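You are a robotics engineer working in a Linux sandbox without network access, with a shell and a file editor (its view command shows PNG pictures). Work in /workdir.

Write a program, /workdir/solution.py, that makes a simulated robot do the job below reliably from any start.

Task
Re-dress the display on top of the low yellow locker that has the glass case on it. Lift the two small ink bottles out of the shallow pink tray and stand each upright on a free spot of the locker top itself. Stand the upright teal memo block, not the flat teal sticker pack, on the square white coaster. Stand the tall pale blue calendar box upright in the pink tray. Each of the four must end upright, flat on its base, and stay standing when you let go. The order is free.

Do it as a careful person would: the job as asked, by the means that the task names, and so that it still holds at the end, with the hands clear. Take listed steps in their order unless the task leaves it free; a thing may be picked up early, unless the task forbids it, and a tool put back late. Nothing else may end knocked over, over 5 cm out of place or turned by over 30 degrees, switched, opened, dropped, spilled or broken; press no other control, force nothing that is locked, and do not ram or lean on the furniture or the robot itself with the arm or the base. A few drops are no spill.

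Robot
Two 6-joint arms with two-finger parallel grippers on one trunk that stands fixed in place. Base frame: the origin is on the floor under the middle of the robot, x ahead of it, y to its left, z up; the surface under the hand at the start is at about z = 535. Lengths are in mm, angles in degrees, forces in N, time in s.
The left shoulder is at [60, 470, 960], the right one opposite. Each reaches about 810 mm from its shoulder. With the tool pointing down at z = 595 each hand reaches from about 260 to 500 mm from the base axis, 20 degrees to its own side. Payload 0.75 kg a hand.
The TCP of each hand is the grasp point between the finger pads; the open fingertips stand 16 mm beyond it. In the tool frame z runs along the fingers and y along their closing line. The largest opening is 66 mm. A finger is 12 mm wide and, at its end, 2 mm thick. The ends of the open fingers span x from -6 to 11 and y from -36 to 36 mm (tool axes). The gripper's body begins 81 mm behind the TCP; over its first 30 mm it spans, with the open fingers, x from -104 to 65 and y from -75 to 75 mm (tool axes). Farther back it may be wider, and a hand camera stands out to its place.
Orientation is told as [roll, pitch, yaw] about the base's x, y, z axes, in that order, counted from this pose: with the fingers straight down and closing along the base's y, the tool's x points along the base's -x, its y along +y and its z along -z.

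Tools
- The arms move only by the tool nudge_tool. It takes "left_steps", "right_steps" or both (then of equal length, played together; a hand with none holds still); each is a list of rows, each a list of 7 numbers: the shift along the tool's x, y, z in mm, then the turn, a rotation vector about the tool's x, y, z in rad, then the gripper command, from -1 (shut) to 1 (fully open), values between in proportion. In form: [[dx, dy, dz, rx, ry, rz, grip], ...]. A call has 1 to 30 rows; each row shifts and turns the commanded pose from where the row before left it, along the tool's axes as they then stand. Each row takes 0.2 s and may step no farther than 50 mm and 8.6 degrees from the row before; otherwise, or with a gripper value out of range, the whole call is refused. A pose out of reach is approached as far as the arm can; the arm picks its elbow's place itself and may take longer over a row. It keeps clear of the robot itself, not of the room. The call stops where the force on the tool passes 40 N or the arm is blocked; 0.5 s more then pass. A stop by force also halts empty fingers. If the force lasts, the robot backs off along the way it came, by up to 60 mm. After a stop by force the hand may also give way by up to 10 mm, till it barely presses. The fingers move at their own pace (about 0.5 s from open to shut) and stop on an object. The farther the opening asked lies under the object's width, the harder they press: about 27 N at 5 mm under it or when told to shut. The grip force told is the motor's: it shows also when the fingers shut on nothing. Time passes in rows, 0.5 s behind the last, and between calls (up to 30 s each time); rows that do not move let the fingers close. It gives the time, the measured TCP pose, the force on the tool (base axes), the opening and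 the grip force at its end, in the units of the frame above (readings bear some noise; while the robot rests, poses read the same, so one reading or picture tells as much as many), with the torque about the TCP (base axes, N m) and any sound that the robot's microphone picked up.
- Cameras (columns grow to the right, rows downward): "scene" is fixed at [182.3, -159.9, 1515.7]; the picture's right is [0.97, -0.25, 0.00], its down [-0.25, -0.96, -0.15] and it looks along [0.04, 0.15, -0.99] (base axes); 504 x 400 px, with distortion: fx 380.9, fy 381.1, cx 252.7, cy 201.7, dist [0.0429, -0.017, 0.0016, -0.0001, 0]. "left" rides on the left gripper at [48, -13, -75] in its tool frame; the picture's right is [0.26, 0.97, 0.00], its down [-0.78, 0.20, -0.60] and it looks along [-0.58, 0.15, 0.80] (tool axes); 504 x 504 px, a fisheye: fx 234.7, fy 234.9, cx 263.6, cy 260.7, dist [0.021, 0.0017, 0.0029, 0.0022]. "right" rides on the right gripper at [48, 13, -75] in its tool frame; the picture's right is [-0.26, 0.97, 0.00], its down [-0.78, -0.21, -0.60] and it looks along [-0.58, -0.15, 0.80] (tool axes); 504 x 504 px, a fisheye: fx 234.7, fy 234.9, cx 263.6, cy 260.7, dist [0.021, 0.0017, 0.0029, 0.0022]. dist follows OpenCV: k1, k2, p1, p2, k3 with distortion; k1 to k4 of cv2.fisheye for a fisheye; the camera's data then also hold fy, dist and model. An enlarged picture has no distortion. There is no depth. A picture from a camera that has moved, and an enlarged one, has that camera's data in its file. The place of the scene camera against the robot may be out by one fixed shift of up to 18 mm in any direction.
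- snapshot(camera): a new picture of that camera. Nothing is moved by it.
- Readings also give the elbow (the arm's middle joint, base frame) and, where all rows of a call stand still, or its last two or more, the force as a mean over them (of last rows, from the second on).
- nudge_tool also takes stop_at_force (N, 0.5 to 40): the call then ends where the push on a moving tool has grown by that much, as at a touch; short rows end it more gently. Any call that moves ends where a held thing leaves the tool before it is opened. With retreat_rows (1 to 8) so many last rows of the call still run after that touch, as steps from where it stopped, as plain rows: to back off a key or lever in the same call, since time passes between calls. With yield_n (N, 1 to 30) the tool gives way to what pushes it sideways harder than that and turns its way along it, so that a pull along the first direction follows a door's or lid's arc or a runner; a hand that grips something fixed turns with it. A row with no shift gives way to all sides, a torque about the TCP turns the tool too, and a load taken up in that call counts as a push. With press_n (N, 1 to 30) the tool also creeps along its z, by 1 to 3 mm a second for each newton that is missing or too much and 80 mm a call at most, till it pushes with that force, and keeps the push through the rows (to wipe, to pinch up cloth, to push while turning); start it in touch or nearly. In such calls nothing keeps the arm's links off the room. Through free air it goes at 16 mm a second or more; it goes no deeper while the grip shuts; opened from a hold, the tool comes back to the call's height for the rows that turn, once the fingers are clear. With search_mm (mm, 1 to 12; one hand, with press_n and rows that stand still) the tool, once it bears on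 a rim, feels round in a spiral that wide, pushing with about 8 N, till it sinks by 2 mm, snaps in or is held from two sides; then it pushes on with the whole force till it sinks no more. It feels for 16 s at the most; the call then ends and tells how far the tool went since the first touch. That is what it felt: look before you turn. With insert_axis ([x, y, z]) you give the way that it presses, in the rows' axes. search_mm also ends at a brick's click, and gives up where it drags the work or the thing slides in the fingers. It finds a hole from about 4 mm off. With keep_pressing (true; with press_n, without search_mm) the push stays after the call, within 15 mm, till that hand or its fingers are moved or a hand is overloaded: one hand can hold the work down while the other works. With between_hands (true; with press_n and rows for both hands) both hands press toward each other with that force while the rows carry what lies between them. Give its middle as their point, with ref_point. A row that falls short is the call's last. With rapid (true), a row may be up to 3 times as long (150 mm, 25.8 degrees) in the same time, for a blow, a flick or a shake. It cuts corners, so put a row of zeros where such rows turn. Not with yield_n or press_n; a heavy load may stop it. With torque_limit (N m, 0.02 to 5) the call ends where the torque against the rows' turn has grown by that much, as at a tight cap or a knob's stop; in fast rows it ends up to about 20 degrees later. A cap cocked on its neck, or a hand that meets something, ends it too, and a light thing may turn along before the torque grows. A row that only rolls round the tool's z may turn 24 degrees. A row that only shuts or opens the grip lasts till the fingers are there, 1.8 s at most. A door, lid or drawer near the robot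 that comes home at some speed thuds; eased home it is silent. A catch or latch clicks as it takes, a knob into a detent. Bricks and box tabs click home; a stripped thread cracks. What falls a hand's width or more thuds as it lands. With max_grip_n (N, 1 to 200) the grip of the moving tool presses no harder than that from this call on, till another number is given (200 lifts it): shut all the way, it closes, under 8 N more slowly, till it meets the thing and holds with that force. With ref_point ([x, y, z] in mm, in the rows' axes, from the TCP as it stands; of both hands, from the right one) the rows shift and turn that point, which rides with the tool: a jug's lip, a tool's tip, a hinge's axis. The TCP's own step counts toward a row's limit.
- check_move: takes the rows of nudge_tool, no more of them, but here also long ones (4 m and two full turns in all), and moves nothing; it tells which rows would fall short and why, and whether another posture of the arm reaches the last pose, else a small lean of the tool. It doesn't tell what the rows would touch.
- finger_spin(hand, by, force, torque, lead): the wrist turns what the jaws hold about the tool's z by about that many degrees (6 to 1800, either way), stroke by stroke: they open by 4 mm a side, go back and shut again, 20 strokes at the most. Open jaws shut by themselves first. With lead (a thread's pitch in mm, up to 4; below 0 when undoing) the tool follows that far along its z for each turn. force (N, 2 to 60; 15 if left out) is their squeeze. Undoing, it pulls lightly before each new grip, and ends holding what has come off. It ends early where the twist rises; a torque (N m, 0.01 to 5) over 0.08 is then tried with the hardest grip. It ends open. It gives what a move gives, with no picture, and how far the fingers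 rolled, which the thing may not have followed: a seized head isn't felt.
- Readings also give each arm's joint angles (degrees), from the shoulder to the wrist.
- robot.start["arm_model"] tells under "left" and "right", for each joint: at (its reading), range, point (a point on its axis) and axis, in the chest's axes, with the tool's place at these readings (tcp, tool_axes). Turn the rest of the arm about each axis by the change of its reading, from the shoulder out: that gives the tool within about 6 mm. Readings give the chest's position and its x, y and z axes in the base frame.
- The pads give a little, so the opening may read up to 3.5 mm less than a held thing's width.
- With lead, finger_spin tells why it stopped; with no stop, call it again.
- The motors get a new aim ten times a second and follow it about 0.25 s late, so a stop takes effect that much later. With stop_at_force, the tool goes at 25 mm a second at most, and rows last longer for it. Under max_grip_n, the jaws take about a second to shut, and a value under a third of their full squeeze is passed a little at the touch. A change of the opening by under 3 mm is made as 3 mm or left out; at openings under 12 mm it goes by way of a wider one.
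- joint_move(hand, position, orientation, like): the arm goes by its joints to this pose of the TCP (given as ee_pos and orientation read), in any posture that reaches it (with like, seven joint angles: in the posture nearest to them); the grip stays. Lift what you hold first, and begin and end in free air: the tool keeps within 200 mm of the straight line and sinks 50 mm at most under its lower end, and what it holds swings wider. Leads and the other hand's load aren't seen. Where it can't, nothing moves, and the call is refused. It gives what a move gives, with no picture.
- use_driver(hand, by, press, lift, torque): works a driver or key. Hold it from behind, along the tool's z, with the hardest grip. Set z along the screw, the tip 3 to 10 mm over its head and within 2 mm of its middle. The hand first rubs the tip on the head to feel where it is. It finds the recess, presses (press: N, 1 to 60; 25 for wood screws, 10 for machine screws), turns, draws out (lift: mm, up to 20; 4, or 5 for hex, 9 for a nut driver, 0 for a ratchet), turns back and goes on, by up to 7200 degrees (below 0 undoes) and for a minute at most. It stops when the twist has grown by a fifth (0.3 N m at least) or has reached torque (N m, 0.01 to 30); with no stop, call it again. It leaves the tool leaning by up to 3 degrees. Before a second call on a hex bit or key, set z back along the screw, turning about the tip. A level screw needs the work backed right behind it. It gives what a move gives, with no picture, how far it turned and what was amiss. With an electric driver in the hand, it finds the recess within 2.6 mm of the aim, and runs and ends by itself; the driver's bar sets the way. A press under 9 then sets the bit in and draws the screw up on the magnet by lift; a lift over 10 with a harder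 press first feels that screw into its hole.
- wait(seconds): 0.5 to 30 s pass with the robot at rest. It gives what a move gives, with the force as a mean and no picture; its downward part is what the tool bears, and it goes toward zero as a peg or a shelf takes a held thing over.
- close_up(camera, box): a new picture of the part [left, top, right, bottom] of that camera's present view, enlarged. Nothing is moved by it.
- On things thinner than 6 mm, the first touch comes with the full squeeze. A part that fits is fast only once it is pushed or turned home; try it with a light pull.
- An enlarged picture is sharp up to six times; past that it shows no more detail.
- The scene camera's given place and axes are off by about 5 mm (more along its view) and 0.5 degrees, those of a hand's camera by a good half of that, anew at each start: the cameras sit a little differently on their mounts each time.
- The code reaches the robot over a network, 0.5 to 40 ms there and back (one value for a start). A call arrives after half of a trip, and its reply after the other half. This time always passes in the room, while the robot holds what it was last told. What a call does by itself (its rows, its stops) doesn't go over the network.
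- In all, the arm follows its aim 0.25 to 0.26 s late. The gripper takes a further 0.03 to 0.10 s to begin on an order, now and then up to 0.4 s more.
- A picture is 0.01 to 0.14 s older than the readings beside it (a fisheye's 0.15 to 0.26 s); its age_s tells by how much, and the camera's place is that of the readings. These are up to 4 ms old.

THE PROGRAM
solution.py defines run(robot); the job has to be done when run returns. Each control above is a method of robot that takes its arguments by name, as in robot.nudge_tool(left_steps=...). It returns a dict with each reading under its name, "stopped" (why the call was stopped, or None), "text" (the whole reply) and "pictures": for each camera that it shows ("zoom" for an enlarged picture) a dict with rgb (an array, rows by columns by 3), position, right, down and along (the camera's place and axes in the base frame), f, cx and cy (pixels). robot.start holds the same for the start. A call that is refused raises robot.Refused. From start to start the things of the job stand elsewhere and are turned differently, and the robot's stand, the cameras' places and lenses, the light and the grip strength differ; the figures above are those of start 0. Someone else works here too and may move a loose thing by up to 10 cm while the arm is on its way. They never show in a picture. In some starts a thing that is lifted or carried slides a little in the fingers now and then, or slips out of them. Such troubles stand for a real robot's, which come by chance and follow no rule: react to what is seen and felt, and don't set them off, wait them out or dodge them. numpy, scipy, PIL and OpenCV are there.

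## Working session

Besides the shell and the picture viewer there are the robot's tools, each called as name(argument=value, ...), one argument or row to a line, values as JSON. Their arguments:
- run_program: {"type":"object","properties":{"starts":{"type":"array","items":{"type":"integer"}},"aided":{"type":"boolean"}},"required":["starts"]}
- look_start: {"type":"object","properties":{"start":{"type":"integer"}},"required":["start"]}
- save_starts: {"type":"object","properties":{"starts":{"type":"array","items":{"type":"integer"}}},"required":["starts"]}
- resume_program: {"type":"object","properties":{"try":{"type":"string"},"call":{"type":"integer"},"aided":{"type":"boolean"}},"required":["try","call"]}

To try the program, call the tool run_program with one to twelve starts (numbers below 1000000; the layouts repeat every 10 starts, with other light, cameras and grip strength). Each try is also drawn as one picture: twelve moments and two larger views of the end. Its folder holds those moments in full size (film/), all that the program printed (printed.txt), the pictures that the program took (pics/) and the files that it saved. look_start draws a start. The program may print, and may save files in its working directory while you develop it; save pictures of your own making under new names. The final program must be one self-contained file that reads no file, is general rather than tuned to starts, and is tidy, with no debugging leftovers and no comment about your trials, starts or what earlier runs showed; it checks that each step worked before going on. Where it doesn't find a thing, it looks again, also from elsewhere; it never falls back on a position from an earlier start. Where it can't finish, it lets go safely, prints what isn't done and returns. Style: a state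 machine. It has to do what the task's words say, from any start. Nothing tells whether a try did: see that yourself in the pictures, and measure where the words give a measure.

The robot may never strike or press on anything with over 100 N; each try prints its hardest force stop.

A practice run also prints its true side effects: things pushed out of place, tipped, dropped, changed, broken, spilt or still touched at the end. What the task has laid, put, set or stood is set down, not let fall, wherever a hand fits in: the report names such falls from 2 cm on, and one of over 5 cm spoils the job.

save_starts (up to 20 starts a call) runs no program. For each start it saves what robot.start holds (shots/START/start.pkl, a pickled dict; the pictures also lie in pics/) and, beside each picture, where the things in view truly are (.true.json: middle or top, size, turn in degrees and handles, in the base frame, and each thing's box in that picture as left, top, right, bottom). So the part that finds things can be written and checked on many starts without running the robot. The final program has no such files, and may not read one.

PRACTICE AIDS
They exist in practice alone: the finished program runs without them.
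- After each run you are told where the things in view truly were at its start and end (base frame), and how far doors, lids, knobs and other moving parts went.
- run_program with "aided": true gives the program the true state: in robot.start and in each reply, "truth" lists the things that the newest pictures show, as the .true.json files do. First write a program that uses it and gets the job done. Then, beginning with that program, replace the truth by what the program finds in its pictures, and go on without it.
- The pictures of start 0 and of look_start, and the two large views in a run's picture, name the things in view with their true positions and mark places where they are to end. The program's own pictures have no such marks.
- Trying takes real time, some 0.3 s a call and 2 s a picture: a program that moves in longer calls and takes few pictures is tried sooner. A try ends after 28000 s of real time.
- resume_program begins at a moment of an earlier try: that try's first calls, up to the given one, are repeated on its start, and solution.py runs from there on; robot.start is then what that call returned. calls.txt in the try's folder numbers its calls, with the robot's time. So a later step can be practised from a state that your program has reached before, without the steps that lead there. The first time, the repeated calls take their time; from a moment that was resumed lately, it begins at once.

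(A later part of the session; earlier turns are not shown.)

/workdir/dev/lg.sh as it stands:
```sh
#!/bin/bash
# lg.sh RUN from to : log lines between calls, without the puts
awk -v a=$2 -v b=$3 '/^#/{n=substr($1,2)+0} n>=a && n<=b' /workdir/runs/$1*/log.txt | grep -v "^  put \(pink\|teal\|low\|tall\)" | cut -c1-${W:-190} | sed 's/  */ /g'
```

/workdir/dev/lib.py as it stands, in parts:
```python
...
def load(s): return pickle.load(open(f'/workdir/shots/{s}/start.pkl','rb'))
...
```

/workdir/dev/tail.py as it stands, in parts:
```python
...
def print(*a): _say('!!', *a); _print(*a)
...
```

```bash
cd /workdir && W=200 dev/lg.sh '021*87' 0 400 | sed -n 84,200p
```

```text
pick calendar box 0.4s cost 3.6 right at [ 310.8 -312.1 534.9] tool z [0.14, -0.38, -0.91] q [ 50.9 25.3 103.5 -46.9 30.8 -23.6]
== approach
 route 0.0s cost 0 [ 450. -340. 729.] [ 293. -264. 729.]
#40 move r 14 [ 293.5 -264.3 729.2] err [ 1.2 -2.5 2. -0.6 -0.2 0.4] F [-3.4 -8.5 4.7] w 66.1
#41 look r 1.2s [ -3.5 -28.8 0.3 1.5 0.4 -8.3] loc 71/32 tra 100/52 coa 100/81 cal 96/100 whi 0/76 bla 86/54 tea 61/100 pin 0/30
#42 move r 12 [ 304.8 -294.4 659. ] err [-0.1 0.9 -1.5 -0.2 0. 0.2] F [-4.8 -4. 8.9] w 66.1
#43 move r 2 [ 304.8 -294.4 659. ] err [-0.1 0.4 0.1 0.2 -0.1 -0.3] F [ 3.1 7.7 -12.5] w 66.1
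#44 look r 1.3s [ -1.8 -29.8 0.2 1. -0.4 -8.7] loc 87/18 tra 100/27 coa 96/65 cal 100/100 whi 0/45 bla 91/54
#45 move r 8 [ 311.4 -313. 615.2] err [ 0.4 1.3 0.2 0.1 0. -0. ] F [-4.9 -2.9 8.9] w 66.1
#46 look r 0.2s [ -1.2 -30.6 -0.2 0.7 -1. -8.8] loc 85/12 tra 100/16 coa 100/21 cal 93/96 bla 95/54
== take
 put calendar box [ 312.5 -312.6 535.1] yaw 110 up 1.00 
#48 look r 0.2s [ -1.3 -30.7 -0.2 0.6 -1. -8.8] loc 85/11 tra 100/20 coa 100/21 cal 83/60 bla 100/54 hold [-30.8 1.5 72.6 0.1 155.7 1. ]
== lift
#49 move r 5 [ 311.9 -311.3 643.5] err [-0.3 -0.3 -1. 0.1 -0. 0.2] F [ 4.3 6.1 -15.3] w 44.5
#50 look r 0.3s [ -1.8 -30.4 -0.3 0.8 -0.8 -8.8] loc 90/12 tra 100/16 coa 100/42 cal 87/53 bla 95/52 hold [-30.8 1.5 72.6 0.1 155.7 1.1]
 route 0.0s cost 1000
 route 0.0s cost 1000
 route 0.0s cost 1000
 route 0.0s cost 1000
 route 1.5s cost 18 [ 312. -312. 688.] [ 449. -263. 688.] [ 449. -263. 643.]
!! SHIFT tray [ -7.1 -51.1 0. ]
== carry
 route 1.4s cost 18 [ 312. -312. 688.] [ 449. -263. 688.] [ 449. -263. 643.]
 route 1.5s cost 17 [ 312. -312. 688.] [ 448. -238. 688.] [ 448. -238. 643.]
#51 move r 7 [ 311.5 -311.8 687.8] err [-0.7 -0.7 0.4 0.2 0.1 -0.4] F [ 5. 5.6 -14.3] w 44.5
#52 look r 0.4s [ -2.5 -29.8 -0.3 1.2 -0.4 -8.7] loc 65/20 tra 7/29 coa 91/31 cal 100/43 bla 95/52 tea 0/11 hold [-30.8 1.5 72.5 0.2 155.6 1.1]
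#53 move r 6 [ 345.6 -293.4 687.8] err [-1. -1. 0.7 -0.5 0.2 -0. ] F [-5.9 -4.7 7.1] w 44.5
 put tray [ 460. -210. 535.] yaw 160 up 1.00 
#54 look r 0.6s [ -1.5 -30.6 -0.4 1.7 -0.2 -8.7] loc 65/21 tra 100/29 coa 58/31 cal 100/50 hold [-30.8 1.5 72.5 0.1 155.7 1.1]
#55 move r 6 [ 379.6 -275. 687.8] err [ 0.2 0.2 -0.9 -0. -0. 0.2] F [-7.7 -6.4 7. ] w 44.5
#56 look r 0.2s [ 0.1 -31.4 -0.7 2.2 0.3 -8.7] loc 63/17 tra 100/22 cal 100/53 low 100/22 hold [-30.7 1.7 72.5 0.1 155.9 0.9]
#57 move r 6 [ 413.7 -256.6 687.8] err [-0.4 -0.4 0.8 0.1 0. -0.4] F [-7.2 -4.8 6.9] w 44.5
#58 look r 0.3s [ 1.4 -31.4 -0.8 2.6 0.6 -8.8] loc 75/18 cal 100/60 bla 94/42 low 100/52 hold [-30.8 1.7 72.5 0.1 155.8 0.9]
#59 move r 6 [ 447.7 -238.1 687.8] err [-1.3 0.9 -1.9 -0.4 0. 0.1] F [-7.9 -5.2 6.7] w 44.5
#60 look r 0.3s [ 2. -31.7 -0.3 3. 1.2 -8.5] loc 76/14 mem 83/15 cal 100/56 bla 92/33 pin 64/53 tal 100/41 low 91/66 hold [-30.7 1.7 72.5 0.1 155.8 0.9]
#61 move r 6 [ 447.7 -238.1 642.8] err [11.1 -0.2 11.6 0.5 -1.4 -0.4] F [-3.1 -6.8 17. ] w 44.5
 put calendar box [ 463.1 -240.1 573. ] yaw -176 up 1.00 
#62 look r 2.4s [ 3.1 -32.4 -0. 3. 0.9 -8.5] loc 47/19 mem 30/25 cal 50/53 bla 88/21 pin 22/34 tal 100/19 low 89/52 hold [-31.9 1.7 75. 0.5 155.2 0.9]
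 route 0.0s cost 3 [ 446. -203. 654.] [ 446. -203. 643.]
#63 move r 6 [ 445.6 -203.2 654.4] err [-1.2 -0.3 -3.3 0.2 0.4 -0.1] F [ -3.7 -10.2 13. ] w 44.5
 put calendar box [ 446.4 -204.9 567.5] yaw -176 up 1.00 
 put calendar box [ 458.6 -204.4 568.8] yaw -176 up 0.98 
 put calendar box [ 435.5 -205.7 571.6] yaw -176 up 0.98 
 put calendar box [ 421.6 -206.5 581.6] yaw -177 up 0.94 
#64 look r 3.4s [ 2.5 -31.5 -0.8 3. 1.2 -8.4] loc 51/15 tra 0/15 cal 77/73 whi 0/16 bla 100/38 pin 80/38 tal 92/36 low 100/52 hold [-24. -1. 78.6 -0.7 141.7 2.6]
!! carry: the calendar box does not sit in the fingers as it did
== recover
== try_again
#66 look r 0.8s [ 2.5 -31.6 -0.7 3. 1.2 -8.4] loc 51/16 tra 0/15 mem 20/12 cal 77/73 whi 0/16 bla 94/40 pin 80/38 tal 100/36 low 100/52 hold [-24.1 -1.5 78.3 -0.8 141.5 2.9]
== set_aside
#67 move r 11 [ 433.3 -196.8 621.3] err [ 2.4 2.3 11.4 -0.2 -0.9 0.4] F [ -9.7 -13.8 30.3] w 44.5
== set_down
!! set_down: the right arm stopped: stopped in row 3 (right hand): the force on the tool passed its limit at 40 N (the readings are from after the stop); the commanded pose is now the measured one
== recover
== try_again
 put calendar box [ 449.6 -192.6 557.5] yaw 167 up 0.89 
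 put calendar box [ 407.9 -189.8 559.9] yaw 163 up 0.97 
 put calendar box [ 444.2 -208.3 567.8] yaw 159 up 0.98 
#70 look r 1.8s [ 1.1 -35.1 -1.5 3.5 0.4 -7.9] loc 74/15 tra 0/13 cal 18/53 bla 95/54 low 90/27 hold [-25.3 -1.5 81.9 -0.8 141.1 2.7]
== set_aside
#71 move r 6 [ 431.3 -194.2 624.7] err [ 5.5 0.4 7.5 0.1 -1.1 0.1] F [ 3.1 0.3 12.9] w 44.5
== set_down
#72 move r 3 [ 431.3 -194.2 624.7] err [ 5.2 1.4 7.5 -0. -0.6 -0.3] F [ -7.6 -15.7 29.2] w 44.5
!! set_down: the right hand is held back
== recover
== try_again
 put calendar box [ 465.8 -202.6 552.8] yaw 163 up 1.00 
 put calendar box [ 443.3 -206.6 567.2] yaw 159 up 0.98 
 put calendar box [ 429.8 -195.3 542.3] yaw 163 up 0.99 
 put calendar box [ 429. -177.1 556.1] yaw 171 up 0.98 
#74 look r 2.0s [ 1.2 -35. -1.2 3.5 0.4 -7.9] loc 77/15 tra 0/13 cal 26/50 bla 95/54 low 100/30 hold [-26.6 -1.3 80.8 -0.8 140.6 2.5]
== set_aside
#75 move r 6 [ 429.8 -199.3 624.4] err [ 4.8 4.8 5.8 1.2 -1.3 -0.5] F [ 5.2 2.5 22.8] w 44.5
== set_down
#76 move r 3 [ 429.8 -199.3 624.4] err [ 4.2 4.6 5.4 0.8 -0.9 0.1] F [14. 11. 18.] w 44.5
!! set_down: the right hand is held back
== recover
== try_again
 put calendar box [ 446.5 -209.8 564.3] yaw 160 up 0.99 
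 put calendar box [ 463.4 -187.5 552. ] yaw 169 up 0.83 
 put calendar box [ 408.2 -190.2 559.1] yaw 164 up 0.98 
#78 look r 1.7s [ 1.6 -35.3 -1. 3.5 0.3 -7.9] loc 76/14 tra 0/13 cal 15/43 bla 91/54 low 90/27 hold [-27.4 -1.1 78.6 -0.6 140.2 2.3]
== set_aside
!! set_aside: the right arm stopped: stopped in row 6 (right hand): the force on the tool passed its limit at 40 N (the readings are from after the stop); the commanded pose is now the measured one
== recover
== try_again
 put calendar box [ 409.3 -191. 554.9] yaw 163 up 0.98 
 put calendar box [ 441.9 -200.7 564.9] yaw 164 up 0.99 
 put calendar box [ 452.5 -185.1 553.5] yaw 169 up 0.87 
#81 look r 1.7s [ 1.3 -35. -1.1 3.4 0.4 -7.9] loc 73/14 tra 0/15 cal 15/43 bla 86/54 low 100/25 hold [-26.7 -0.9 75.2 -0.4 140.3 2.1]
== set_aside
#82 move r 6 [ 432.9 -201.3 619.9] err [ 2.3 6.1 8.1 0.3 -0.8 0.5] F [-3.8 1.1 15.9] w 44.5
== set_down
#83 move r 3 [ 432.9 -201.3 619.9] err [ 3.3 5.7 7.9 0.5 -1.1 0.7] F [-4.4 2.1 22. ] w 44.5
!! set_down: the right hand is held back
== recover
== try_again
 put calendar box [ 460.5 -196.2 555.6] yaw 167 up 0.84 
 put calendar box [ 498.6 -217.2 533.1] yaw 165 up 0.80 
 put calendar box [ 472.8 -209.2 568.5] yaw 165 up 0.84 
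#85 look r 1.8s [ 1.6 -35.3 -1.1 3.5 0.4 -7.9] loc 81/15 tra 0/13 cal 20/50 bla 95/52 low 100/27 hold [-27.1 -1. 77.4 0.8 140. 2.2]
== put_down
#86 move r 4 [ 436.6 -196. 622.9] err [ 5.3 -1.3 4.4 0.2 -0.2 -0.6] F [-8.1 -8.8 31. ] w 44.5
== release
 put calendar box [ 458.7 -215.8 539. ] yaw 164 up 1.00 
#88 move r 13 [ 372.6 -184.5 686.7] err [-1.2 -3.9 -4.1 -0.2 0.5 -0.3] F [ 5.8 7.4 -12.5] w 66.1
 put calendar box [ 486.5 -221.7 539.7] yaw 170 up 1.00 
 put calendar box [ 420. -200. 539.] yaw 160 up 1.00 
 put white-capped bottle [ 387. -141. 535.] yaw 56 up 1.00 
 put white-capped bottle [ 387. -141. 535.] yaw 152 up 1.00 
 put white-capped bottle [ 387. -138. 535.] yaw 80 up 1.00 
#89 look r 4.8s [ 0.5 -33.7 -1.8 3.1 0.5 -8. ] loc 79/30 tra 0/83 coa 100/55 cal 45/74 whi 0/64 bla 84/59 tal 100/16 low 100/66
!! release: the calendar box is not seen where it should be
== recover
== back_off
#91 move r 10 [ 347.4 -178.7 754.8] err [-0.4 0.5 -2.1 0.2 0.1 0.1] F [ 6.2 8.2 -11.5] w 66.1
```

```bash
cd /workdir && W=150 dev/lg.sh '021*83' 0 400 | grep -n "!!\|^pick" | head -50; echo; W=150 dev/lg.sh '021*81' 0 400 | grep -n "!!\|^pick" | head -40
```

```text
19:pick black-capped bottle 0.5s cost 39.1 right at [348. -54.1 539. ] tool z [0.03, 0.31, -0.95] q [ 49.7 10.3 67. 33.7 20.9 119.6]
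20:!! SHIFT tray [69.3 30.7 0. ]
22:pick white-capped bottle 0.1s cost 1000.0
23:!! No safe grasp for the white-capped bottle as it is seen to stand.
24:pick black-capped bottle 0.5s cost 39.1 right at [348. -54.1 539. ] tool z [0.03, 0.31, -0.95] q [ 49.7 10.3 67. 33.7 20.9 119.6]
33:pick black-capped bottle 0.9s cost 33.9 right at [279.9 -90.7 539. ] tool z [0.21, 0.01, -0.98] q [ 62.6 15.4 78.9 -25.2 22.7 86. ]
50:!! lift: the black-capped bottle does not sit in the fingers as it did
67:pick black-capped bottle 0.9s cost 37.4 right at [279.3 -88.6 539. ] tool z [-0.1, -0.01, -0.99] q [56. 11.5 67.6 12. 38.3 47.4]
112:pick white-capped bottle 1.0s cost 30.1 right at [ 378.6 -165. 535. ] tool z [0.02, -0.1, -0.99] q [ 45. 11.7 68.3 -5.2 36.8 130.6]
113:!! SHIFT white-capped bottle [ 29.9 -80.4 -3.9]
115:pick calendar box 0.4s cost 1.2 right at [ 408. -231.7 535.1] tool z [-0.1, -0.02, -0.99] q [32.3 19.7 75.6 6.6 40.1 21.3]
135:!! carry: the calendar box cannot be brought to the tray in this grasp
144:!! carry: the calendar box cannot be brought to the tray in this grasp
153:!! carry: the calendar box cannot be brought to the tray in this grasp
160:!! carry: the calendar box cannot be brought to the locker in this grasp
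176:pick white-capped bottle 1.8s cost 38.9 right at [349.1 -86.5 539.2] tool z [0.09, 0.09, -0.99] q [51.9 10.7 66.4 1.3 27.5 44.1]
225:pick calendar box 0.4s cost 3.8 right at [ 438.6 -311.7 535.5] tool z [-0.1, -0.03, -0.99] q [21.7 20.6 78.1 4. 39.1 4.5]
226:!! SHIFT calendar box [ 27.4 -79.3 0. ]
228:pick calendar box 0.4s cost 3.8 right at [ 438.6 -311.7 535.5] tool z [-0.1, -0.03, -0.99] q [21.7 20.6 78.1 4. 39.1 4.5]
237:pick calendar box 0.4s cost 1.5 right at [ 411.3 -231.4 534.7] tool z [0.0, 0.0, -1.0] q [ 33.8 21.3 80.6 2.4 30. -153.5]
290:pick memo block 0.4s cost 10.3 left at [534. 172.6 535. ] tool z [0.14, -0.38, -0.91] q [ -24.1 11.4 61.1 -37.8 28.1 -103. ]
291:!! SHIFT memo block [ -6.6 -89.3 0. ]
293:pick memo block 0.4s cost 10.3 left at [534. 172.6 535. ] tool z [0.14, -0.38, -0.91] q [ -24.1 11.4 61.1 -37.8 28.1 -103. ]
303:!! approach: the memo block is not seen where it should be
314:pick memo block 0.3s cost 1000.0
315:pick memo block 0.3s cost 1000.0
316:!! No safe grasp for the memo block as it is seen to stand.
328:pick memo block 0.3s cost 1000.0
329:pick memo block 0.3s cost 1000.0
330:!! No safe grasp for the memo block as it is seen to stand.
342:pick memo block 0.3s cost 1000.0
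343:pick memo block 0.3s cost 1000.0
344:!! No safe grasp for the memo block as it is seen to stand.
356:pick memo block 0.3s cost 1000.0
357:pick memo block 0.3s cost 1000.0
358:!! No safe grasp for the memo block as it is seen to stand.
361:!! Not done: the memo block does not stand on the coaster.

15:pick black-capped bottle 0.5s cost 52.1 right at [ 413. -106.2 539. ] tool z [0.18, 0.1, -0.98] q [ 46. 10.4 63.5 -8.5 28.3 -67.9]
16:!! SHIFT tray [56. -8.2 0. ]
18:pick black-capped bottle 0.5s cost 52.1 right at [ 413. -106.2 539. ] tool z [0.18, 0.1, -0.98] q [ 46. 10.4 63.5 -8.5 28.3 -67.9]
32:!! approach: the black-capped bottle is not seen where it should be
52:pick black-capped bottle 0.9s cost 20.8 right at [369.3 -97.6 539. ] tool z [0.13, -0.01, -0.99] q [ 50.5 10.2 63.6 -10.6 36. -85.2]
117:pick white-capped bottle 0.6s cost 20.8 right at [386.4 -85.9 539. ] tool z [0.12, 0.28, -0.95] q [ 45. 10.8 68.2 21.7 20.3 137.1]
118:!! SHIFT white-capped bottle [ 69.5 -33.2 0.4]
120:pick white-capped bottle 0.5s cost 20.8 right at [386.4 -85.9 539. ] tool z [0.12, 0.28, -0.95] q [ 45. 10.8 68.2 21.7 20.3 137.1]
129:pick white-capped bottle 0.6s cost 16.4 right at [317.8 -53.2 539. ] tool z [0.13, 0.16, -0.98] q [57.4 11.7 69.6 -4.6 23.3 10.2]
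176:pick calendar box 0.4s cost 3.3 right at [ 492. -187.6 535.3] tool z [0.21, 0.02, -0.98] q [ 33.7 14.9 63.1 -11.5 34.8 -143.5]
177:!! SHIFT calendar box [23.8 59.8 0. ]
179:pick calendar box 0.4s cost 3.3 right at [ 492. -187.6 535.3] tool z [0.21, 0.02, -0.98] q [ 33.7 14.9 63.1 -11.5 34.8 -143.5]
186:pick calendar box 0.4s cost 1.8 right at [ 467.2 -247.8 535.1] tool z [-0.1, 0.04, -0.99] q [ 25.1 15.2 63.8 5.5 49.1 -138. ]
204:!! SHIFT tray [ 27.6 -59.6 0. ]
233:!! carry: the calendar box does not sit in the fingers as it did
260:!! set_down: the right arm stopped: stopped in row 6 (right hand): the force on the tool passed its limit at 40 N (the readings are from after the sto
270:!! carry: the calendar box cannot be brought to the locker in this grasp
277:!! carry: the calendar box cannot be brought to the locker in this grasp
303:!! set_down: the right arm stopped: stopped in row 3 (right hand): the force on the tool passed its limit at 40 N (the readings are from after the sto
327:pick calendar box 0.3s cost 0.3 right at [ 372.3 -109.4 540.1] tool z [0.0, 0.0, -1.0] q [ 47.4 17. 65.5 -0.9 45. -120.9]
374:pick memo block 0.3s cost 2.3 left at [511.8 299.8 535.4] tool z [0.0, 0.0, -1.0] q [-20. 12.8 60.6 -0. 42.2 -13.1]
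375:!! SHIFT memo block [-15.6 60.1 0. ]
377:pick memo block 0.3s cost 2.3 left at [511.8 299.8 535.4] tool z [0.0, 0.0, -1.0] q [-20. 12.8 60.6 -0. 42.2 -13.1]
388:pick memo block 0.4s cost 6.1 left at [526.9 243.9 535. ] tool z [0.19, -0.08, -0.98] q [-24.5 12.5 62.2 -4.7 29.2 -3.7]
416:!! SHIFT coaster [75.3 7.5 0. ]
```

```bash
cd /workdir && W=200 dev/lg.sh '021*83' 0 400 | sed -n 286,330p; grep -i "memo" runs/021*83/*.txt | grep -v log.txt | head
```

```text
== release
 put calendar box [315. -87.5 539. ] yaw 5 up 1.00 
#166 move r 13 [315.8 -93.2 718.5] err [-0.6 -0.1 -0.5 -0. -0.2 -0.1] F [ 8.8 11.4 -8.9] w 66.0
#167 look r 0.2s [-12.6 -12.9 -0.9 -1.5 -0.8 3.3] loc 59/12 tra 71/69 coa 100/100 cal 100/100 whi 86/71 bla 89/69 tea 43/61
pick memo block 0.4s cost 10.3 left at [534. 172.6 535. ] tool z [0.14, -0.38, -0.91] q [ -24.1 11.4 61.1 -37.8 28.1 -103. ]
!! SHIFT memo block [ -6.6 -89.3 0. ]
== choose
pick memo block 0.4s cost 10.3 left at [534. 172.6 535. ] tool z [0.14, -0.38, -0.91] q [ -24.1 11.4 61.1 -37.8 28.1 -103. ]
 route 0.0s cost 0 [315. -94. 850.] [ 300. -450. 850.]
#169 move r 51 [ 300. -450. 850.] err [-0.2 3.3 2.3 0.9 -0.5 0.2] F [12.4 1.5 -4. ] w 66.0
== approach
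 route 0.0s cost 0 [512. 232. 851.] [512. 232. 723.]
#171 move l 34 [511.6 232.1 723.2] err [-5.6 1.7 -9.6 0.5 1.3 -0.3] F [-12.5 4.5 8.1] w 66.0
 put memo block [545. 265. 535.] yaw 120 up 1.00 
 put memo block [580. 255. 535.] yaw 32 up 1.00 
 put memo block [550. 270. 535.] yaw 136 up 1.00 
#172 look l 1.4s [-15.1 -10. -0.3 0.4 0.5 -4.5] loc 75/13 tra 66/56 coa 100/100 mem 0/100 tea 100/73 pin 69/100 tal 100/63
!! approach: the memo block is not seen where it should be
== recover
== back_off
#174 move l 11 [495.6 260.3 787.3] err [ 0.6 0.6 1. 0.1 -0.4 0.1] F [ 15. -4.1 -10.1] w 66.0
 put memo block [545. 265. 535.] yaw 120 up 1.00 
#176 look l 0.7s [-14.5 -9. -0.3 0.6 0.7 -4.4] loc 80/16 tra 77/64 coa 100/100 mem 80/87 cal 100/28 tea 96/100 pin 69/100 tal 100/83
== survey
 route 0.0s cost 0 [496. 262. 850.] [300. 450. 850.]
#178 move l 30 [300. 450. 850.] err [-0.1 -1.8 3.5 -0.7 -0.8 0.3] F [12.4 -2.2 -3.6] w 66.0
#179 look s 0.2s [-0.2 0.3 8.1 0.9 -0.1 -0.3] loc 81/57 tra 88/87 coa 100/100 mem 82/100 cal 100/66 whi 78/90 bla 68/76 tea 100/100 pin 84/100 tal 100/100 low 100/69
== choose
pick memo block 0.3s cost 1000.0
pick memo block 0.3s cost 1000.0
!! No safe grasp for the memo block as it is seen to stand.
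== finish
#180 look s 0.2s [-0.3 0.3 8.4 0.9 -0.1 -0.3] loc 81/57 tra 88/87 coa 100/100 mem 82/100 cal 100/66 whi 78/90 bla 68/76 tea 100/100 pin 88/100 tal 100/100 low 100/69
== inspect
 route 0.0s cost 0 [380. 264. 853.] [380. 264. 790.]
#181 move l 15 [380. 263.6 790. ] err [-2.2 2.7 -5.6 0.7 0.5 -0.1] F [ 2.8 -1.9 5.6] w 66.0
#182 look l 0.2s [-15.7 -4.1 2. 1.6 1.6 -3.6] loc 91/13 tra 84/27 coa 100/100 mem 85/100 tea 100/96 pin 100/100
== survey
 route 0.0s cost 0 [375. 268. 850.] [300. 450. 850.]
#183 move l 14 [300. 450. 850.] err [ 1.4 -2.3 2.1 -0.6 -0.4 -0. ] F [13.4 -1.5 -2.9] w 66.0
#184 look s 0.2s [-0.3 0.3 8.2 0.9 -0.1 -0.3] loc 81/57 tra 92/87 coa 100/100 mem 82/100 cal 100/66 whi 84/90 bla 66/78 tea 100/100 pin 92/100 tal 100/100 low 100/69
== choose
pick memo block 0.3s cost 1000.0
pick memo block 0.3s cost 1000.0
!! No safe grasp for the memo block as it is seen to stand.
runs/021_start83/printed.txt:approach: the memo block is not seen where it should be
runs/021_start83/printed.txt:No safe grasp for the memo block as it is seen to stand.
runs/021_start83/printed.txt:No safe grasp for the memo block as it is seen to stand.
runs/021_start83/printed.txt:No safe grasp for the memo block as it is seen to stand.
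runs/021_start83/printed.txt:No safe grasp for the memo block as it is seen to stand.
runs/021_start83/printed.txt:Not done: the memo block does not stand on the coaster.
```

```bash
cd /workdir && W=200 dev/lg.sh '021*81' 0 400 | sed -n 200,326p
```

```text
#107 move r 2 [ 468. -247. 644.3] err [-0.2 -0.2 0.9 -0.1 -0. 0. ] F [ 0.2 0.9 -9.2] w 44.5
#108 look r 0.2s [-10.5 10.6 -2.6 1.8 -2.9 -1.8] cal 100/70 low 100/13 hold [ 7.1 2.9 79. -0.7 -174.3 -0.9]
 route 0.0s cost 0 [ 374. -132. 645.] [ 374. -132. 643.]
 route 0.0s cost 1000
!! SHIFT tray [ 27.6 -59.6 0. ]
== carry
 route 0.0s cost 0 [ 374. -132. 645.] [ 374. -132. 643.]
 route 0.0s cost 1000
 route 0.0s cost 0 [ 381. -108. 645.] [ 381. -108. 643.]
#109 move r 6 [ 446.3 -212.5 644.9] err [-0.1 -2.7 -1.9 -0. 0.2 0. ] F [ 17.1 8.8 -13.6] w 44.5
#110 look r 0.2s [-11.1 11. -2.8 1.8 -2.7 -1.9] mem 75/20 cal 100/70 low 100/44 hold [ 7.1 3.1 79. -0.7 -174.2 -0.8]
#111 move r 6 [ 424.6 -177.6 644.9] err [ 2.2 1.2 2.1 -0.1 -0.4 -0.2] F [-8.6 -7.6 -1.7] w 44.5
#112 look r 0.3s [-11. 11.4 -3.1 2. -2.6 -1.7] mem 50/20 cal 100/66 bla 100/19 tal 100/19 low 100/38 hold [ 7.1 3.2 79. -0.7 -174.3 -0.7]
#113 move r 6 [ 403. -142.6 644.9] err [ 0.6 -2.1 -0.6 0. -0. -0.1] F [-13. -12.1 6.2] w 44.5
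#114 look r 0.3s [-12. 12.1 -2.9 2.2 -2.4 -1.7] mem 44/22 cal 100/66 bla 84/61 tal 100/36 low 100/27 hold [ 7.2 3.3 79. -0.7 -174.2 -0.6]
#115 move r 6 [ 381.4 -107.7 644.9] err [-0.6 0.5 -0.8 -0.2 0. 0.1] F [-13.6 -13.8 6.5] w 44.5
 put calendar box [ 380.3 -112.7 558.2] yaw 164 up 1.00 
#116 look r 0.6s [-13. 12.7 -3.1 2.5 -2.1 -1.6] tra 0/23 mem 75/20 cal 100/70 whi 75/19 tea 72/42 pin 41/46 tal 100/27 low 100/16 hold [ 9.4 3.5 85.5 -0.6 -172.9 -0.3]
#117 move r 2 [ 381.4 -107.7 643.3] err [ 0.2 -0.5 0.1 -0.2 -0.1 0.2] F [-12.8 -12.5 7.4] w 44.5
#118 look r 1.4s [-13. 12.7 -3.2 2.5 -2.1 -1.6] tra 0/23 mem 66/15 cal 100/70 whi 85/16 tea 72/42 pin 33/46 tal 100/27 low 100/16 hold [ 9.7 3.7 85.6 -0.5 -172.7 -0. ]
 route 0.0s cost 0 [ 331. -119. 643.] [ 331. -119. 643.]
#119 move r 4 [ 356.3 -113.2 643.3] err [-0.4 0.3 -1.7 -0.3 -0.1 0.3] F [ 12.3 13.4 -13.2] w 44.5
#120 look r 1.2s [-13.2 12.5 -3.3 2.6 -2.1 -1.7] tra 0/30 cal 95/70 whi 81/38 tea 47/65 pin 0/38 tal 100/16 hold [ 9.7 3.9 85.6 -0.4 -172.8 0.1]
#121 move r 4 [ 331.1 -118.6 643.3] err [ 0.6 -0.6 0.8 0.2 0.2 -0.3] F [ 12.4 11.6 -13.5] w 44.5
#122 look r 0.3s [-13.1 12.4 -3.3 2.4 -2.1 -1.7] tra 0/26 cal 100/70 whi 88/59 tea 58/92 pin 50/46 hold [ 9.7 4. 85.6 -0.4 -172.7 0.2]
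#123 move r 2 [ 331.1 -118.6 643.3] err [-1.1 -0.3 -0.2 0.1 0.1 -0.3] F [ 10.2 11. -12.9] w 44.5
#124 look r 0.3s [-13.3 12.5 -3.4 2.4 -2.2 -1.6] tra 0/26 cal 100/70 whi 88/59 tea 45/92 pin 58/46 hold [ 9.7 4.2 85.6 -0.5 -172.7 0.4]
 route 0.0s cost 1 [ 330. -119. 643.] [391. -74. 643.]
#125 move r 6 [360.8 -96.7 643.3] err [ 0.3 0.4 1.5 0.2 -0.2 0.2] F [-12.8 -12.9 6. ] w 44.5
#126 look r 1.2s [-13.5 12.6 -3.3 2.5 -2.2 -1.6] tra 0/52 cal 100/70 whi 84/45 tea 53/57 pin 9/42 tal 87/22 hold [ 9.7 4.3 85.6 -0.4 -172.7 0.5]
#127 move r 6 [391.5 -74.2 643.3] err [-0.4 0.3 -0.2 0.2 -0.1 0.2] F [-16.4 -16.4 6.5] w 44.5
 put calendar box [394. -80.8 551.6] yaw 164 up 1.00 
#128 look r 0.6s [-13.4 12.6 -3.3 2.6 -2.2 -1.5] tra 0/43 mem 44/22 cal 97/84 whi 72/26 tea 72/42 pin 50/46 tal 100/30 low 100/19 hold [ 12.7 4.5 91.1 -0.1 -171.1 0.7]
!! carry: the calendar box does not sit in the fingers as it did
== recover
== try_again
 put memo block [527. 240. 535.4] yaw 161 up 1.00 
#130 look r 0.7s [-13.3 12.5 -3.5 2.6 -2.2 -1.5] tra 0/43 mem 22/22 cal 100/84 whi 66/21 tea 72/42 pin 54/42 tal 100/30 low 100/19 hold [ 12.7 4.7 91.2 -0. -171. 0.8]
== set_aside
#131 move r 15 [ 382.8 -113.1 648.1] err [-0.8 -0.2 -2.6 -0.6 -0.1 -0.1] F [ 14.1 13.6 -13. ] w 44.5
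== set_down
#132 move r 3 [ 382.8 -113.1 637.1] err [ 0.2 1. 4.4 0.3 0.2 -0.4] F [-0.8 -0.8 8.4] w 44.5
#133 move r 2 [ 382.8 -113.1 637.1] err [ 0.9 2.1 4.4 0.3 -0. -0. ] F [-16.2 -15.2 16.3] w 44.5
#134 move r 2 [ 382.8 -113.1 637.1] err [ 1.2 2.3 4.4 0.3 -0.2 0.1] F [-5.9 -3.1 17.9] w 44.5
#135 move r 2 [ 382.8 -113.1 637.1] err [ 1.4 2.6 4.2 0.6 -0.4 0.1] F [-4.3 -0.9 18.9] w 44.5
#136 move r 2 [ 382.8 -113.1 637.1] err [ 2. 2.8 3.9 0.5 -0.5 0. ] F [-18.2 -13.3 27.7] w 44.5
 put memo block [527. 240. 535.4] yaw 161 up 1.00 
#137 look r 0.7s [-12.6 11.6 -3.3 2.3 -2.4 -1.7] tra 0/43 mem 22/22 cal 100/84 whi 100/11 tea 61/50 pin 42/53 tal 100/27 low 100/13 hold [ 11.6 5. 91.2 0.2 -171.7 1.2]
#138 move r 2 [ 382.9 -113.2 636.9] err [ 1.8 3.6 3.8 0.3 0.1 -0.1] F [-2.6 -0.7 25.5] w 44.5
#139 move r 2 [ 382.9 -113.2 636.9] err [ 2.4 3.3 2.1 0.5 -0.5 0. ] F [ 6.9 11.3 22.7] w 44.5
#140 move r 2 [ 382.9 -113.2 636.9] err [ 2.3 2.8 2. 0.6 -0.9 -0. ] F [11.7 16.4 19.4] w 44.5
#141 move r 2 [ 382.9 -113.2 636.9] err [ 2.2 2.5 1.8 0.3 -0.5 0.2] F [ 1.5 7.3 21.9] w 44.5
#142 move r 2 [ 382.9 -113.2 636.9] err [ 2.3 1.8 1.9 0.4 -0.3 0. ] F [13.3 18.9 18.7] w 44.5
#143 look r 0.4s [-12.6 11.7 -3.3 2.3 -2.4 -1.8] tra 0/41 mem 25/20 cal 100/78 tea 61/50 pin 42/53 tal 100/27 low 100/16 hold [ 10.5 5.5 89.3 0.4 -172. 1.7]
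#144 move r 2 [ 383. -113.3 635. ] err [ 0.8 1. 3.4 0.1 0.1 -0.1] F [15.1 17.7 22.6] w 44.5
#145 move r 2 [ 383. -113.3 635. ] err [-0.1 1.2 2.4 -0. -0.1 0.1] F [10.1 15. 25.9] w 44.5
#146 move r 2 [ 383. -113.3 635. ] err [-0.2 0.6 1.1 0.1 -0.5 0.1] F [10.7 16.3 26.4] w 44.5
#147 look r 0.3s [-12.8 11.7 -3.3 2.3 -2.3 -1.8] tra 0/41 mem 62/20 cal 83/60 tea 61/50 pin 42/53 tal 100/27 low 100/13 hold [ 8.5 5.8 88.3 0.7 -172.9 2. ]
#148 move r 2 [ 383.5 -113.4 633.8] err [ 0.7 -0.5 0.8 0.2 0.3 0.1] F [ 8.7 12.6 28. ] w 44.5
#149 look r 0.3s [-12.7 11.7 -3.3 2.3 -2.3 -1.8] tra 0/41 mem 50/20 cal 91/48 tea 61/50 pin 42/53 tal 100/27 low 100/13 hold [ 10.3 5.9 87.6 0.4 -172.1 2.1]
!! set_down: the right arm stopped: stopped in row 6 (right hand): the force on the tool passed its limit at 40 N (the readings are from after the stop); the commanded pose is now the measured one
== recover
== try_again
#152 look r 0.3s [-12.7 11.7 -3.4 2.3 -2.4 -1.8] tra 0/41 mem 37/20 cal 100/70 tea 61/50 pin 38/50 tal 100/27 low 100/13 hold [ 9.7 6.9 84.7 0.3 -172.1 3.3]
== lift
#153 move r 4 [ 383.6 -113.7 650.1] err [-2.8 -2.4 -6.3 -0.3 0.5 0.2] F [ 11.9 12.6 -14.4] w 44.5
#154 move r 2 [ 383.6 -113.7 650.1] err [-0.9 -1.7 -0.3 -0.4 0.3 -0.1] F [ 0.2 0.6 -10.2] w 44.5
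#155 move r 2 [ 383.6 -113.7 650.1] err [ 0.8 0.4 1. 0.1 -0.2 -0.2] F [ 2.3 2.3 -9.1] w 44.5
#156 look r 1.2s [-12.8 11.6 -3.2 2.3 -2.3 -1.8] tra 0/43 mem 20/25 cal 100/70 whi 66/14 tea 61/50 pin 35/53 tal 100/33 low 100/19 hold [ 9.8 7.2 84.3 0.2 -172. 3.6]
== carry
!! carry: the calendar box cannot be brought to the locker in this grasp
== recover
== try_again
#158 look r 1.3s [-12.8 11.5 -3.2 2.3 -2.3 -1.8] tra 0/23 mem 20/25 cal 100/70 tea 61/50 pin 35/53 tal 100/33 low 100/19 hold [ 9.8 7.5 84.3 0.2 -172. 3.8]
== lift
#159 look r 1.2s [-12.7 11.6 -3.2 2.3 -2.4 -1.9] tra 0/23 mem 20/25 cal 100/68 whi 80/11 tea 61/50 pin 35/53 tal 100/33 low 100/19 hold [ 9.8 7.6 84.2 0.3 -171.9 4. ]
== carry
!! carry: the calendar box cannot be brought to the locker in this grasp
== recover
== try_again
 put memo block [526.9 239.9 535.4] yaw 161 up 1.00 
#161 look r 1.6s [-12.7 11.5 -3.1 2.3 -2.3 -1.9] tra 0/23 mem 27/27 cal 100/68 whi 83/14 tea 61/50 pin 35/53 tal 100/33 low 100/19 hold [ 9.8 7.8 84.2 0.3 -171.9 4.1]
== set_aside
#162 move r 9 [ 379.8 -113.3 630.1] err [ 0.2 -0.3 4.2 -0.3 -0.2 -0. ] F [ 1.9 0.2 11.2] w 44.5
== set_down
#163 move r 2 [ 379.8 -113.3 630.1] err [ 2.1 1. 3.4 0.3 0.1 -0.7] F [-13. -13. 19.5] w 44.5
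#164 move r 2 [ 379.8 -113.3 630.1] err [ 1.5 1.7 3.2 0.3 -0.3 0.1] F [ 0.5 -1.8 17.9] w 44.8
#165 move r 2 [ 379.8 -113.3 630.1] err [ 1.7 2. 3.1 0.4 -0.3 0.2] F [-3. -3.7 21. ] w 44.8
#166 move r 2 [ 379.8 -113.3 630.1] err [ 1.7 2.2 3.1 0.3 -0.4 0.3] F [-3.8 -4.9 22.9] w 44.8
#167 move r 2 [ 379.8 -113.3 630.1] err [ 1.6 2.2 3.2 0.3 -0.4 0.3] F [-1.2 -1.1 24.8] w 44.8
#168 look r 1.0s [-12.5 11.3 -3. 2.3 -2.4 -1.9] tra 0/43 mem 88/22 cal 89/74 tea 61/50 pin 35/53 tal 100/27 low 100/13 hold [ 9.1 8.4 83.7 0.9 -172.1 4.9]
#169 move r 2 [ 380.1 -113.6 629.5] err [ 1.7 2.9 3.1 0.1 -0.2 -0.3] F [ 1. 3. 27.2] w 44.8
#170 move r 2 [ 380.1 -113.6 629.5] err [ 0.8 3.9 2. 0.8 -0.1 0. ] F [ 2.5 5.3 26.2] w 45.1
#171 move r 2 [ 380.1 -113.6 629.5] err [ 0.7 3.6 1.8 0.8 -0.3 0.1] F [11. 15.6 21. ] w 45.1
#172 move r 2 [ 380.1 -113.6 629.5] err [ 0.8 2.4 1.6 0.2 -0.5 -0. ] F [ 4.4 10. 23.2] w 44.8
#173 move r 2 [ 380.1 -113.6 629.5] err [ 0.6 2.1 1.6 0.2 -0.5 -0. ] F [ 7. 13.3 22.4] w 44.8
#174 look r 1.3s [-12.5 11.3 -3. 2.2 -2.3 -1.9] tra 0/43 mem 88/22 cal 52/72 tea 61/50 pin 35/53 tal 100/27 low 100/13 hold [ 9.2 9.1 82.8 1.3 -171.7 5.6]
#175 move r 2 [ 380.3 -113.6 628.7] err [ 0.7 -1. 2.6 -0.4 -0.1 0. ] F [-0.8 6.4 28.5] w 44.8
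#176 move r 2 [ 380.3 -113.6 628.7] err [ 1.3 -1.2 2.3 -0. 0.2 -0. ] F [-7.8 -2. 33.6] w 44.8
#177 move r 2 [ 380.3 -113.6 628.7] err [ 0. 1. 0.7 0.2 -0.1 0. ] F [ 2.1 4.5 31.1] w 45.1
#178 look r 1.0s [-12.3 11.2 -2.9 2.2 -2.4 -2. ] tra 0/43 mem 88/22 cal 40/64 tea 57/53 pin 31/61 tal 100/27 low 100/13 hold [ 8.4 10.2 82.7 1.7 -172.5 6.7]
#179 move r 4 [ 380. -113.4 625.2] err [ 0. 1.8 1.4 0.1 0.3 -0. ] F [ 2.7 6.8 31.5] w 45.4
#180 move r 4 [ 380. -113.4 622.6] err [ 0.5 1.1 0.9 0.2 -0.3 -0.1] F [ 0.8 6.9 32. ] w 45.4
!! set_down: the right arm stopped: stopped in row 3 (right hand): the force on the tool passed its limit at 40 N (the readings are from after the stop); the commanded pose is now the measured one
== recover
== try_again
 put calendar box [ 380.8 -116. 538.9] yaw 164 up 1.00 
 put calendar box [ 378.1 -124.4 547.1] yaw 165 up 0.99 
 put calendar box [ 369.1 -111. 542.5] yaw 164 up 1.00 
 put calendar box [ 383.9 -105.2 550.7] yaw 162 up 0.99 
#183 look r 2.9s [-12.1 10.9 -2.7 2.2 -2.5 -2.1] tra 0/41 mem 87/20 cal 52/50 tea 57/53 pin 75/61 tal 100/27 low 100/11 hold [ 12.2 10.3 81.9 0.6 -169.5 6.8]
== set_aside
#184 move r 7 [ 384.6 -113.4 628.3] err [-2.5 -2.4 -3.3 -0.4 0.3 -0.1] F [-13.8 -11.5 7.3] w 45.4
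== set_down
#185 move r 2 [ 384.6 -113.4 628.3] err [-0.7 -1.2 -2.6 -0.2 0.2 0. ] F [-4.3 -3.1 -8.1] w 45.4
#186 move r 2 [ 384.6 -113.4 628.3] err [ 0.1 -0.8 -1. -0.1 0.1 0. ] F [ 14.9 12.2 -14.9] w 45.4
 put memo block [527.8 239.5 535.4] yaw 161 up 1.00 
#187 look r 0.5s [-12. 10.6 -3.2 2. -2.5 -2.2] tra 0/43 mem 22/22 cal 34/52 tea 57/53 pin 64/65 tal 100/27 low 100/11 hold [ 12.5 10.2 81.7 0.3 -169.1 6.7]
#188 move r 4 [ 384.8 -113.5 623.7] err [ 2. 2.1 3.2 0.2 -0.5 -0. ] F [-14.8 -10.7 6.5] w 45.4
#189 move r 4 [ 384.8 -113.5 622.9] err [ 0.3 0.4 1.4 -0. 0.1 -0. ] F [-13.7 -11.7 9.1] w 45.4
== release
 put calendar box [ 380.9 -115.1 539. ] yaw 164 up 1.00 
#191 move r 13 [ 401.3 -125.7 722.2] err [-0.8 -0.3 0.1 0.2 -0.2 0.2] F [13.5 10.8 -9.5] w 65.6
 put tray [345. -85. 535.] yaw 136 up 1.00 
 put tray [330. -75. 535.] yaw 144 up 1.00 
#192 look r 0.9s [-12. 10.3 -3. 2.2 -2.4 -2.1] tra 0/62 coa 100/26 mem 53/70 cal 84/66 whi 82/54 bla 95/57 tea 61/100 pin 50/84 tal 100/41 low 100/36
== choose
```

```bash
cd /workdir && cat > dev/t_absent.py <<'E'
import re,glob,sys,collections
c=collections.defaultdict(list)
for f in sorted(glob.glob('runs/019*/log.txt')+glob.glob('runs/020*/log.txt')+glob.glob('runs/018*/log.txt')+glob.glob('runs/015*/log.txt')):
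    for l in open(f):
        m=re.match(r'#(\d+) look (\w)',l)
        if not m: continue
        for n,s,v in re.findall(r'([a-z]{3}) (\d+)/(\d+)',l):
            s,v=int(s),int(v)
            if n in('tra','coa','mem','cal','whi','bla') and v>=20 and s<=20: c[n].append((f[5:16],int(m[1]),m[2],s,v,'H' if 'hold' in l else ''))
for n in c:
    print(n,len(c[n]),len([x for x in c[n] if x[4]>=40]))
    seen=collections.Counter()
    for x in c[n]:
        if x[4]>=(20 if n in('tra','coa') else 40):
            seen[x[0]]+=1
            if seen[x[0]]<3: print('   ',*x)
E
python3 dev/t_absent.py | head -70
```

```text
bla 9 5
    018_start53 164 r 4 100 
    018_start57 82 r 0 100 
    018_start57 86 r 0 100 
    018_start59 49 r 2 92 
    020_start74 66 r 4 57 H
coa 41 18
    018_start56 166 r 0 23 H
    018_start56 172 r 0 39 H
    018_start57 113 r 6 39 H
    018_start57 242 r 20 26 H
    018_start58 174 r 16 31 
    019_start61 25 r 6 39 H
    019_start64 81 r 0 68 
    019_start64 83 r 0 42 H
    019_start65 34 r 0 50 H
    019_start65 36 r 0 47 H
    019_start68 57 r 0 26 H
    019_start68 59 r 0 26 H
    020_start70 13 r 18 84 
    020_start74 115 r 15 68 
    020_start74 117 r 0 68 
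    020_start75 132 r 16 47 H
    020_start75 134 r 16 47 H
    020_start76 53 r 0 28 
    020_start76 58 r 0 23 H
    020_start77 23 r 4 60 H
    020_start77 25 r 0 23 H
    020_start78 54 r 8 31 H
    020_start78 58 r 0 28 H
cal 17 1
    019_start67 24 r 14 42 
mem 4 1
    018_start57 201 r 17 42 H
whi 15 8
    018_start57 254 r 0 45 H
    018_start57 258 r 0 42 H
tra 1 0
    019_start65 30 r 20 20 H
```

```bash
cd /workdir && SZ=400 COLS=3 python3 dev/show.py '021*81' 116 122 126 2>&1 | tail -3
```

```text
(no output)
```

View /workdir/view/o.png

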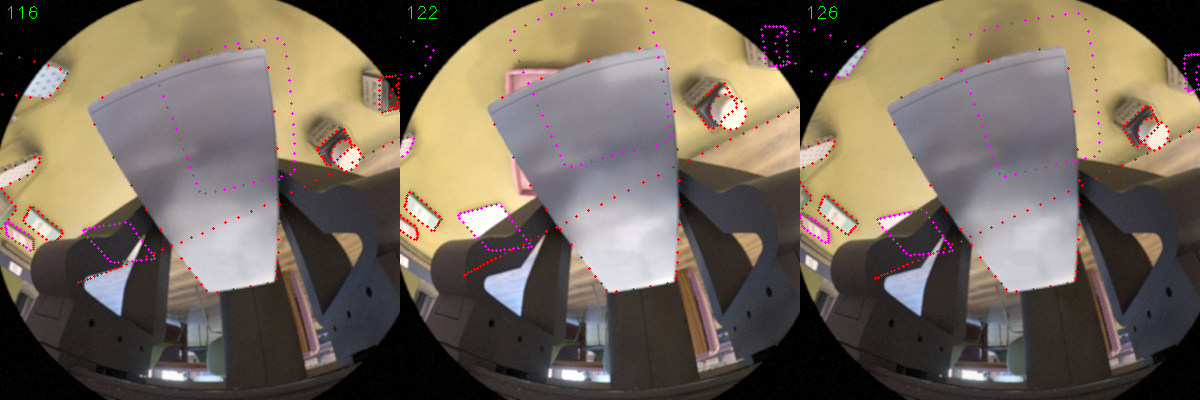

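```bash
cd /workdir && cat dev/ed.py; python3 - <<'E'
import pickle,glob,numpy as np
d=pickle.load(open(glob.glob('runs/021*83/log.pkl')[0],'rb'))
for n in (179,182):
    r=d['log'][n-1][2]
    for t in r.get('truth',[]):
        if 'memo' in t['name']: print({k:t[k] for k in t if k!='box'})
    p=r['belief']['things']['memo block'][0]; print(p.round(2))
seen,bare=d['chart']
cl=(bare<0.5*seen)
import cv2
im=np.zeros(seen.shape+(3,),np.uint8); im[seen>0]=(0,200,200); im[cl]=(0,0,255)
cv2.imwrite('view/o.png',cv2.resize(im[::-1,::-1],None,fx=3,fy=3,interpolation=0))
E
```

```text
def sub(f,a,b):
    s=open('/workdir/src/'+f).read(); assert s.count(a)==1,(f,s.count(a),a); open('/workdir/src/'+f,'w').write(s.replace(a,b))
def span(f,a,z,b):
    """replace from a up to (not including) z"""
    s=open('/workdir/src/'+f).read(); i=s.index(a); j=s.index(z,i+1) if z else len(s); open('/workdir/src/'+f,'w').write(s[:i]+b+s[j:])
{'name': 'memo block', 'centre': [556.0, 268.0, 585.0], 'size': [85.0, 30.0, 100.0], 'yaw': -60.0, 'tilt': 0, 'foot_top_z': [535.0, 635.0]}
[[-5.0000e-01 -8.7000e-01 -0.0000e+00  5.4279e+02]
 [ 8.7000e-01 -5.0000e-01 -0.0000e+00  2.6382e+02]
 [ 0.0000e+00 -0.0000e+00  1.0000e+00  5.3490e+02]
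 [ 0.0000e+00  0.0000e+00  0.0000e+00  1.0000e+00]]
{'name': 'memo block', 'centre': [556.0, 268.0, 585.0], 'size': [85.0, 30.0, 100.0], 'yaw': -60.0, 'tilt': 0, 'foot_top_z': [535.0, 635.0]}
[[-5.0000e-01 -8.7000e-01 -0.0000e+00  5.4229e+02]
 [ 8.7000e-01 -5.0000e-01 -0.0000e+00  2.6375e+02]
 [ 0.0000e+00 -0.0000e+00  1.0000e+00  5.3487e+02]
 [ 0.0000e+00  0.0000e+00  0.0000e+00  1.0000e+00]]
```

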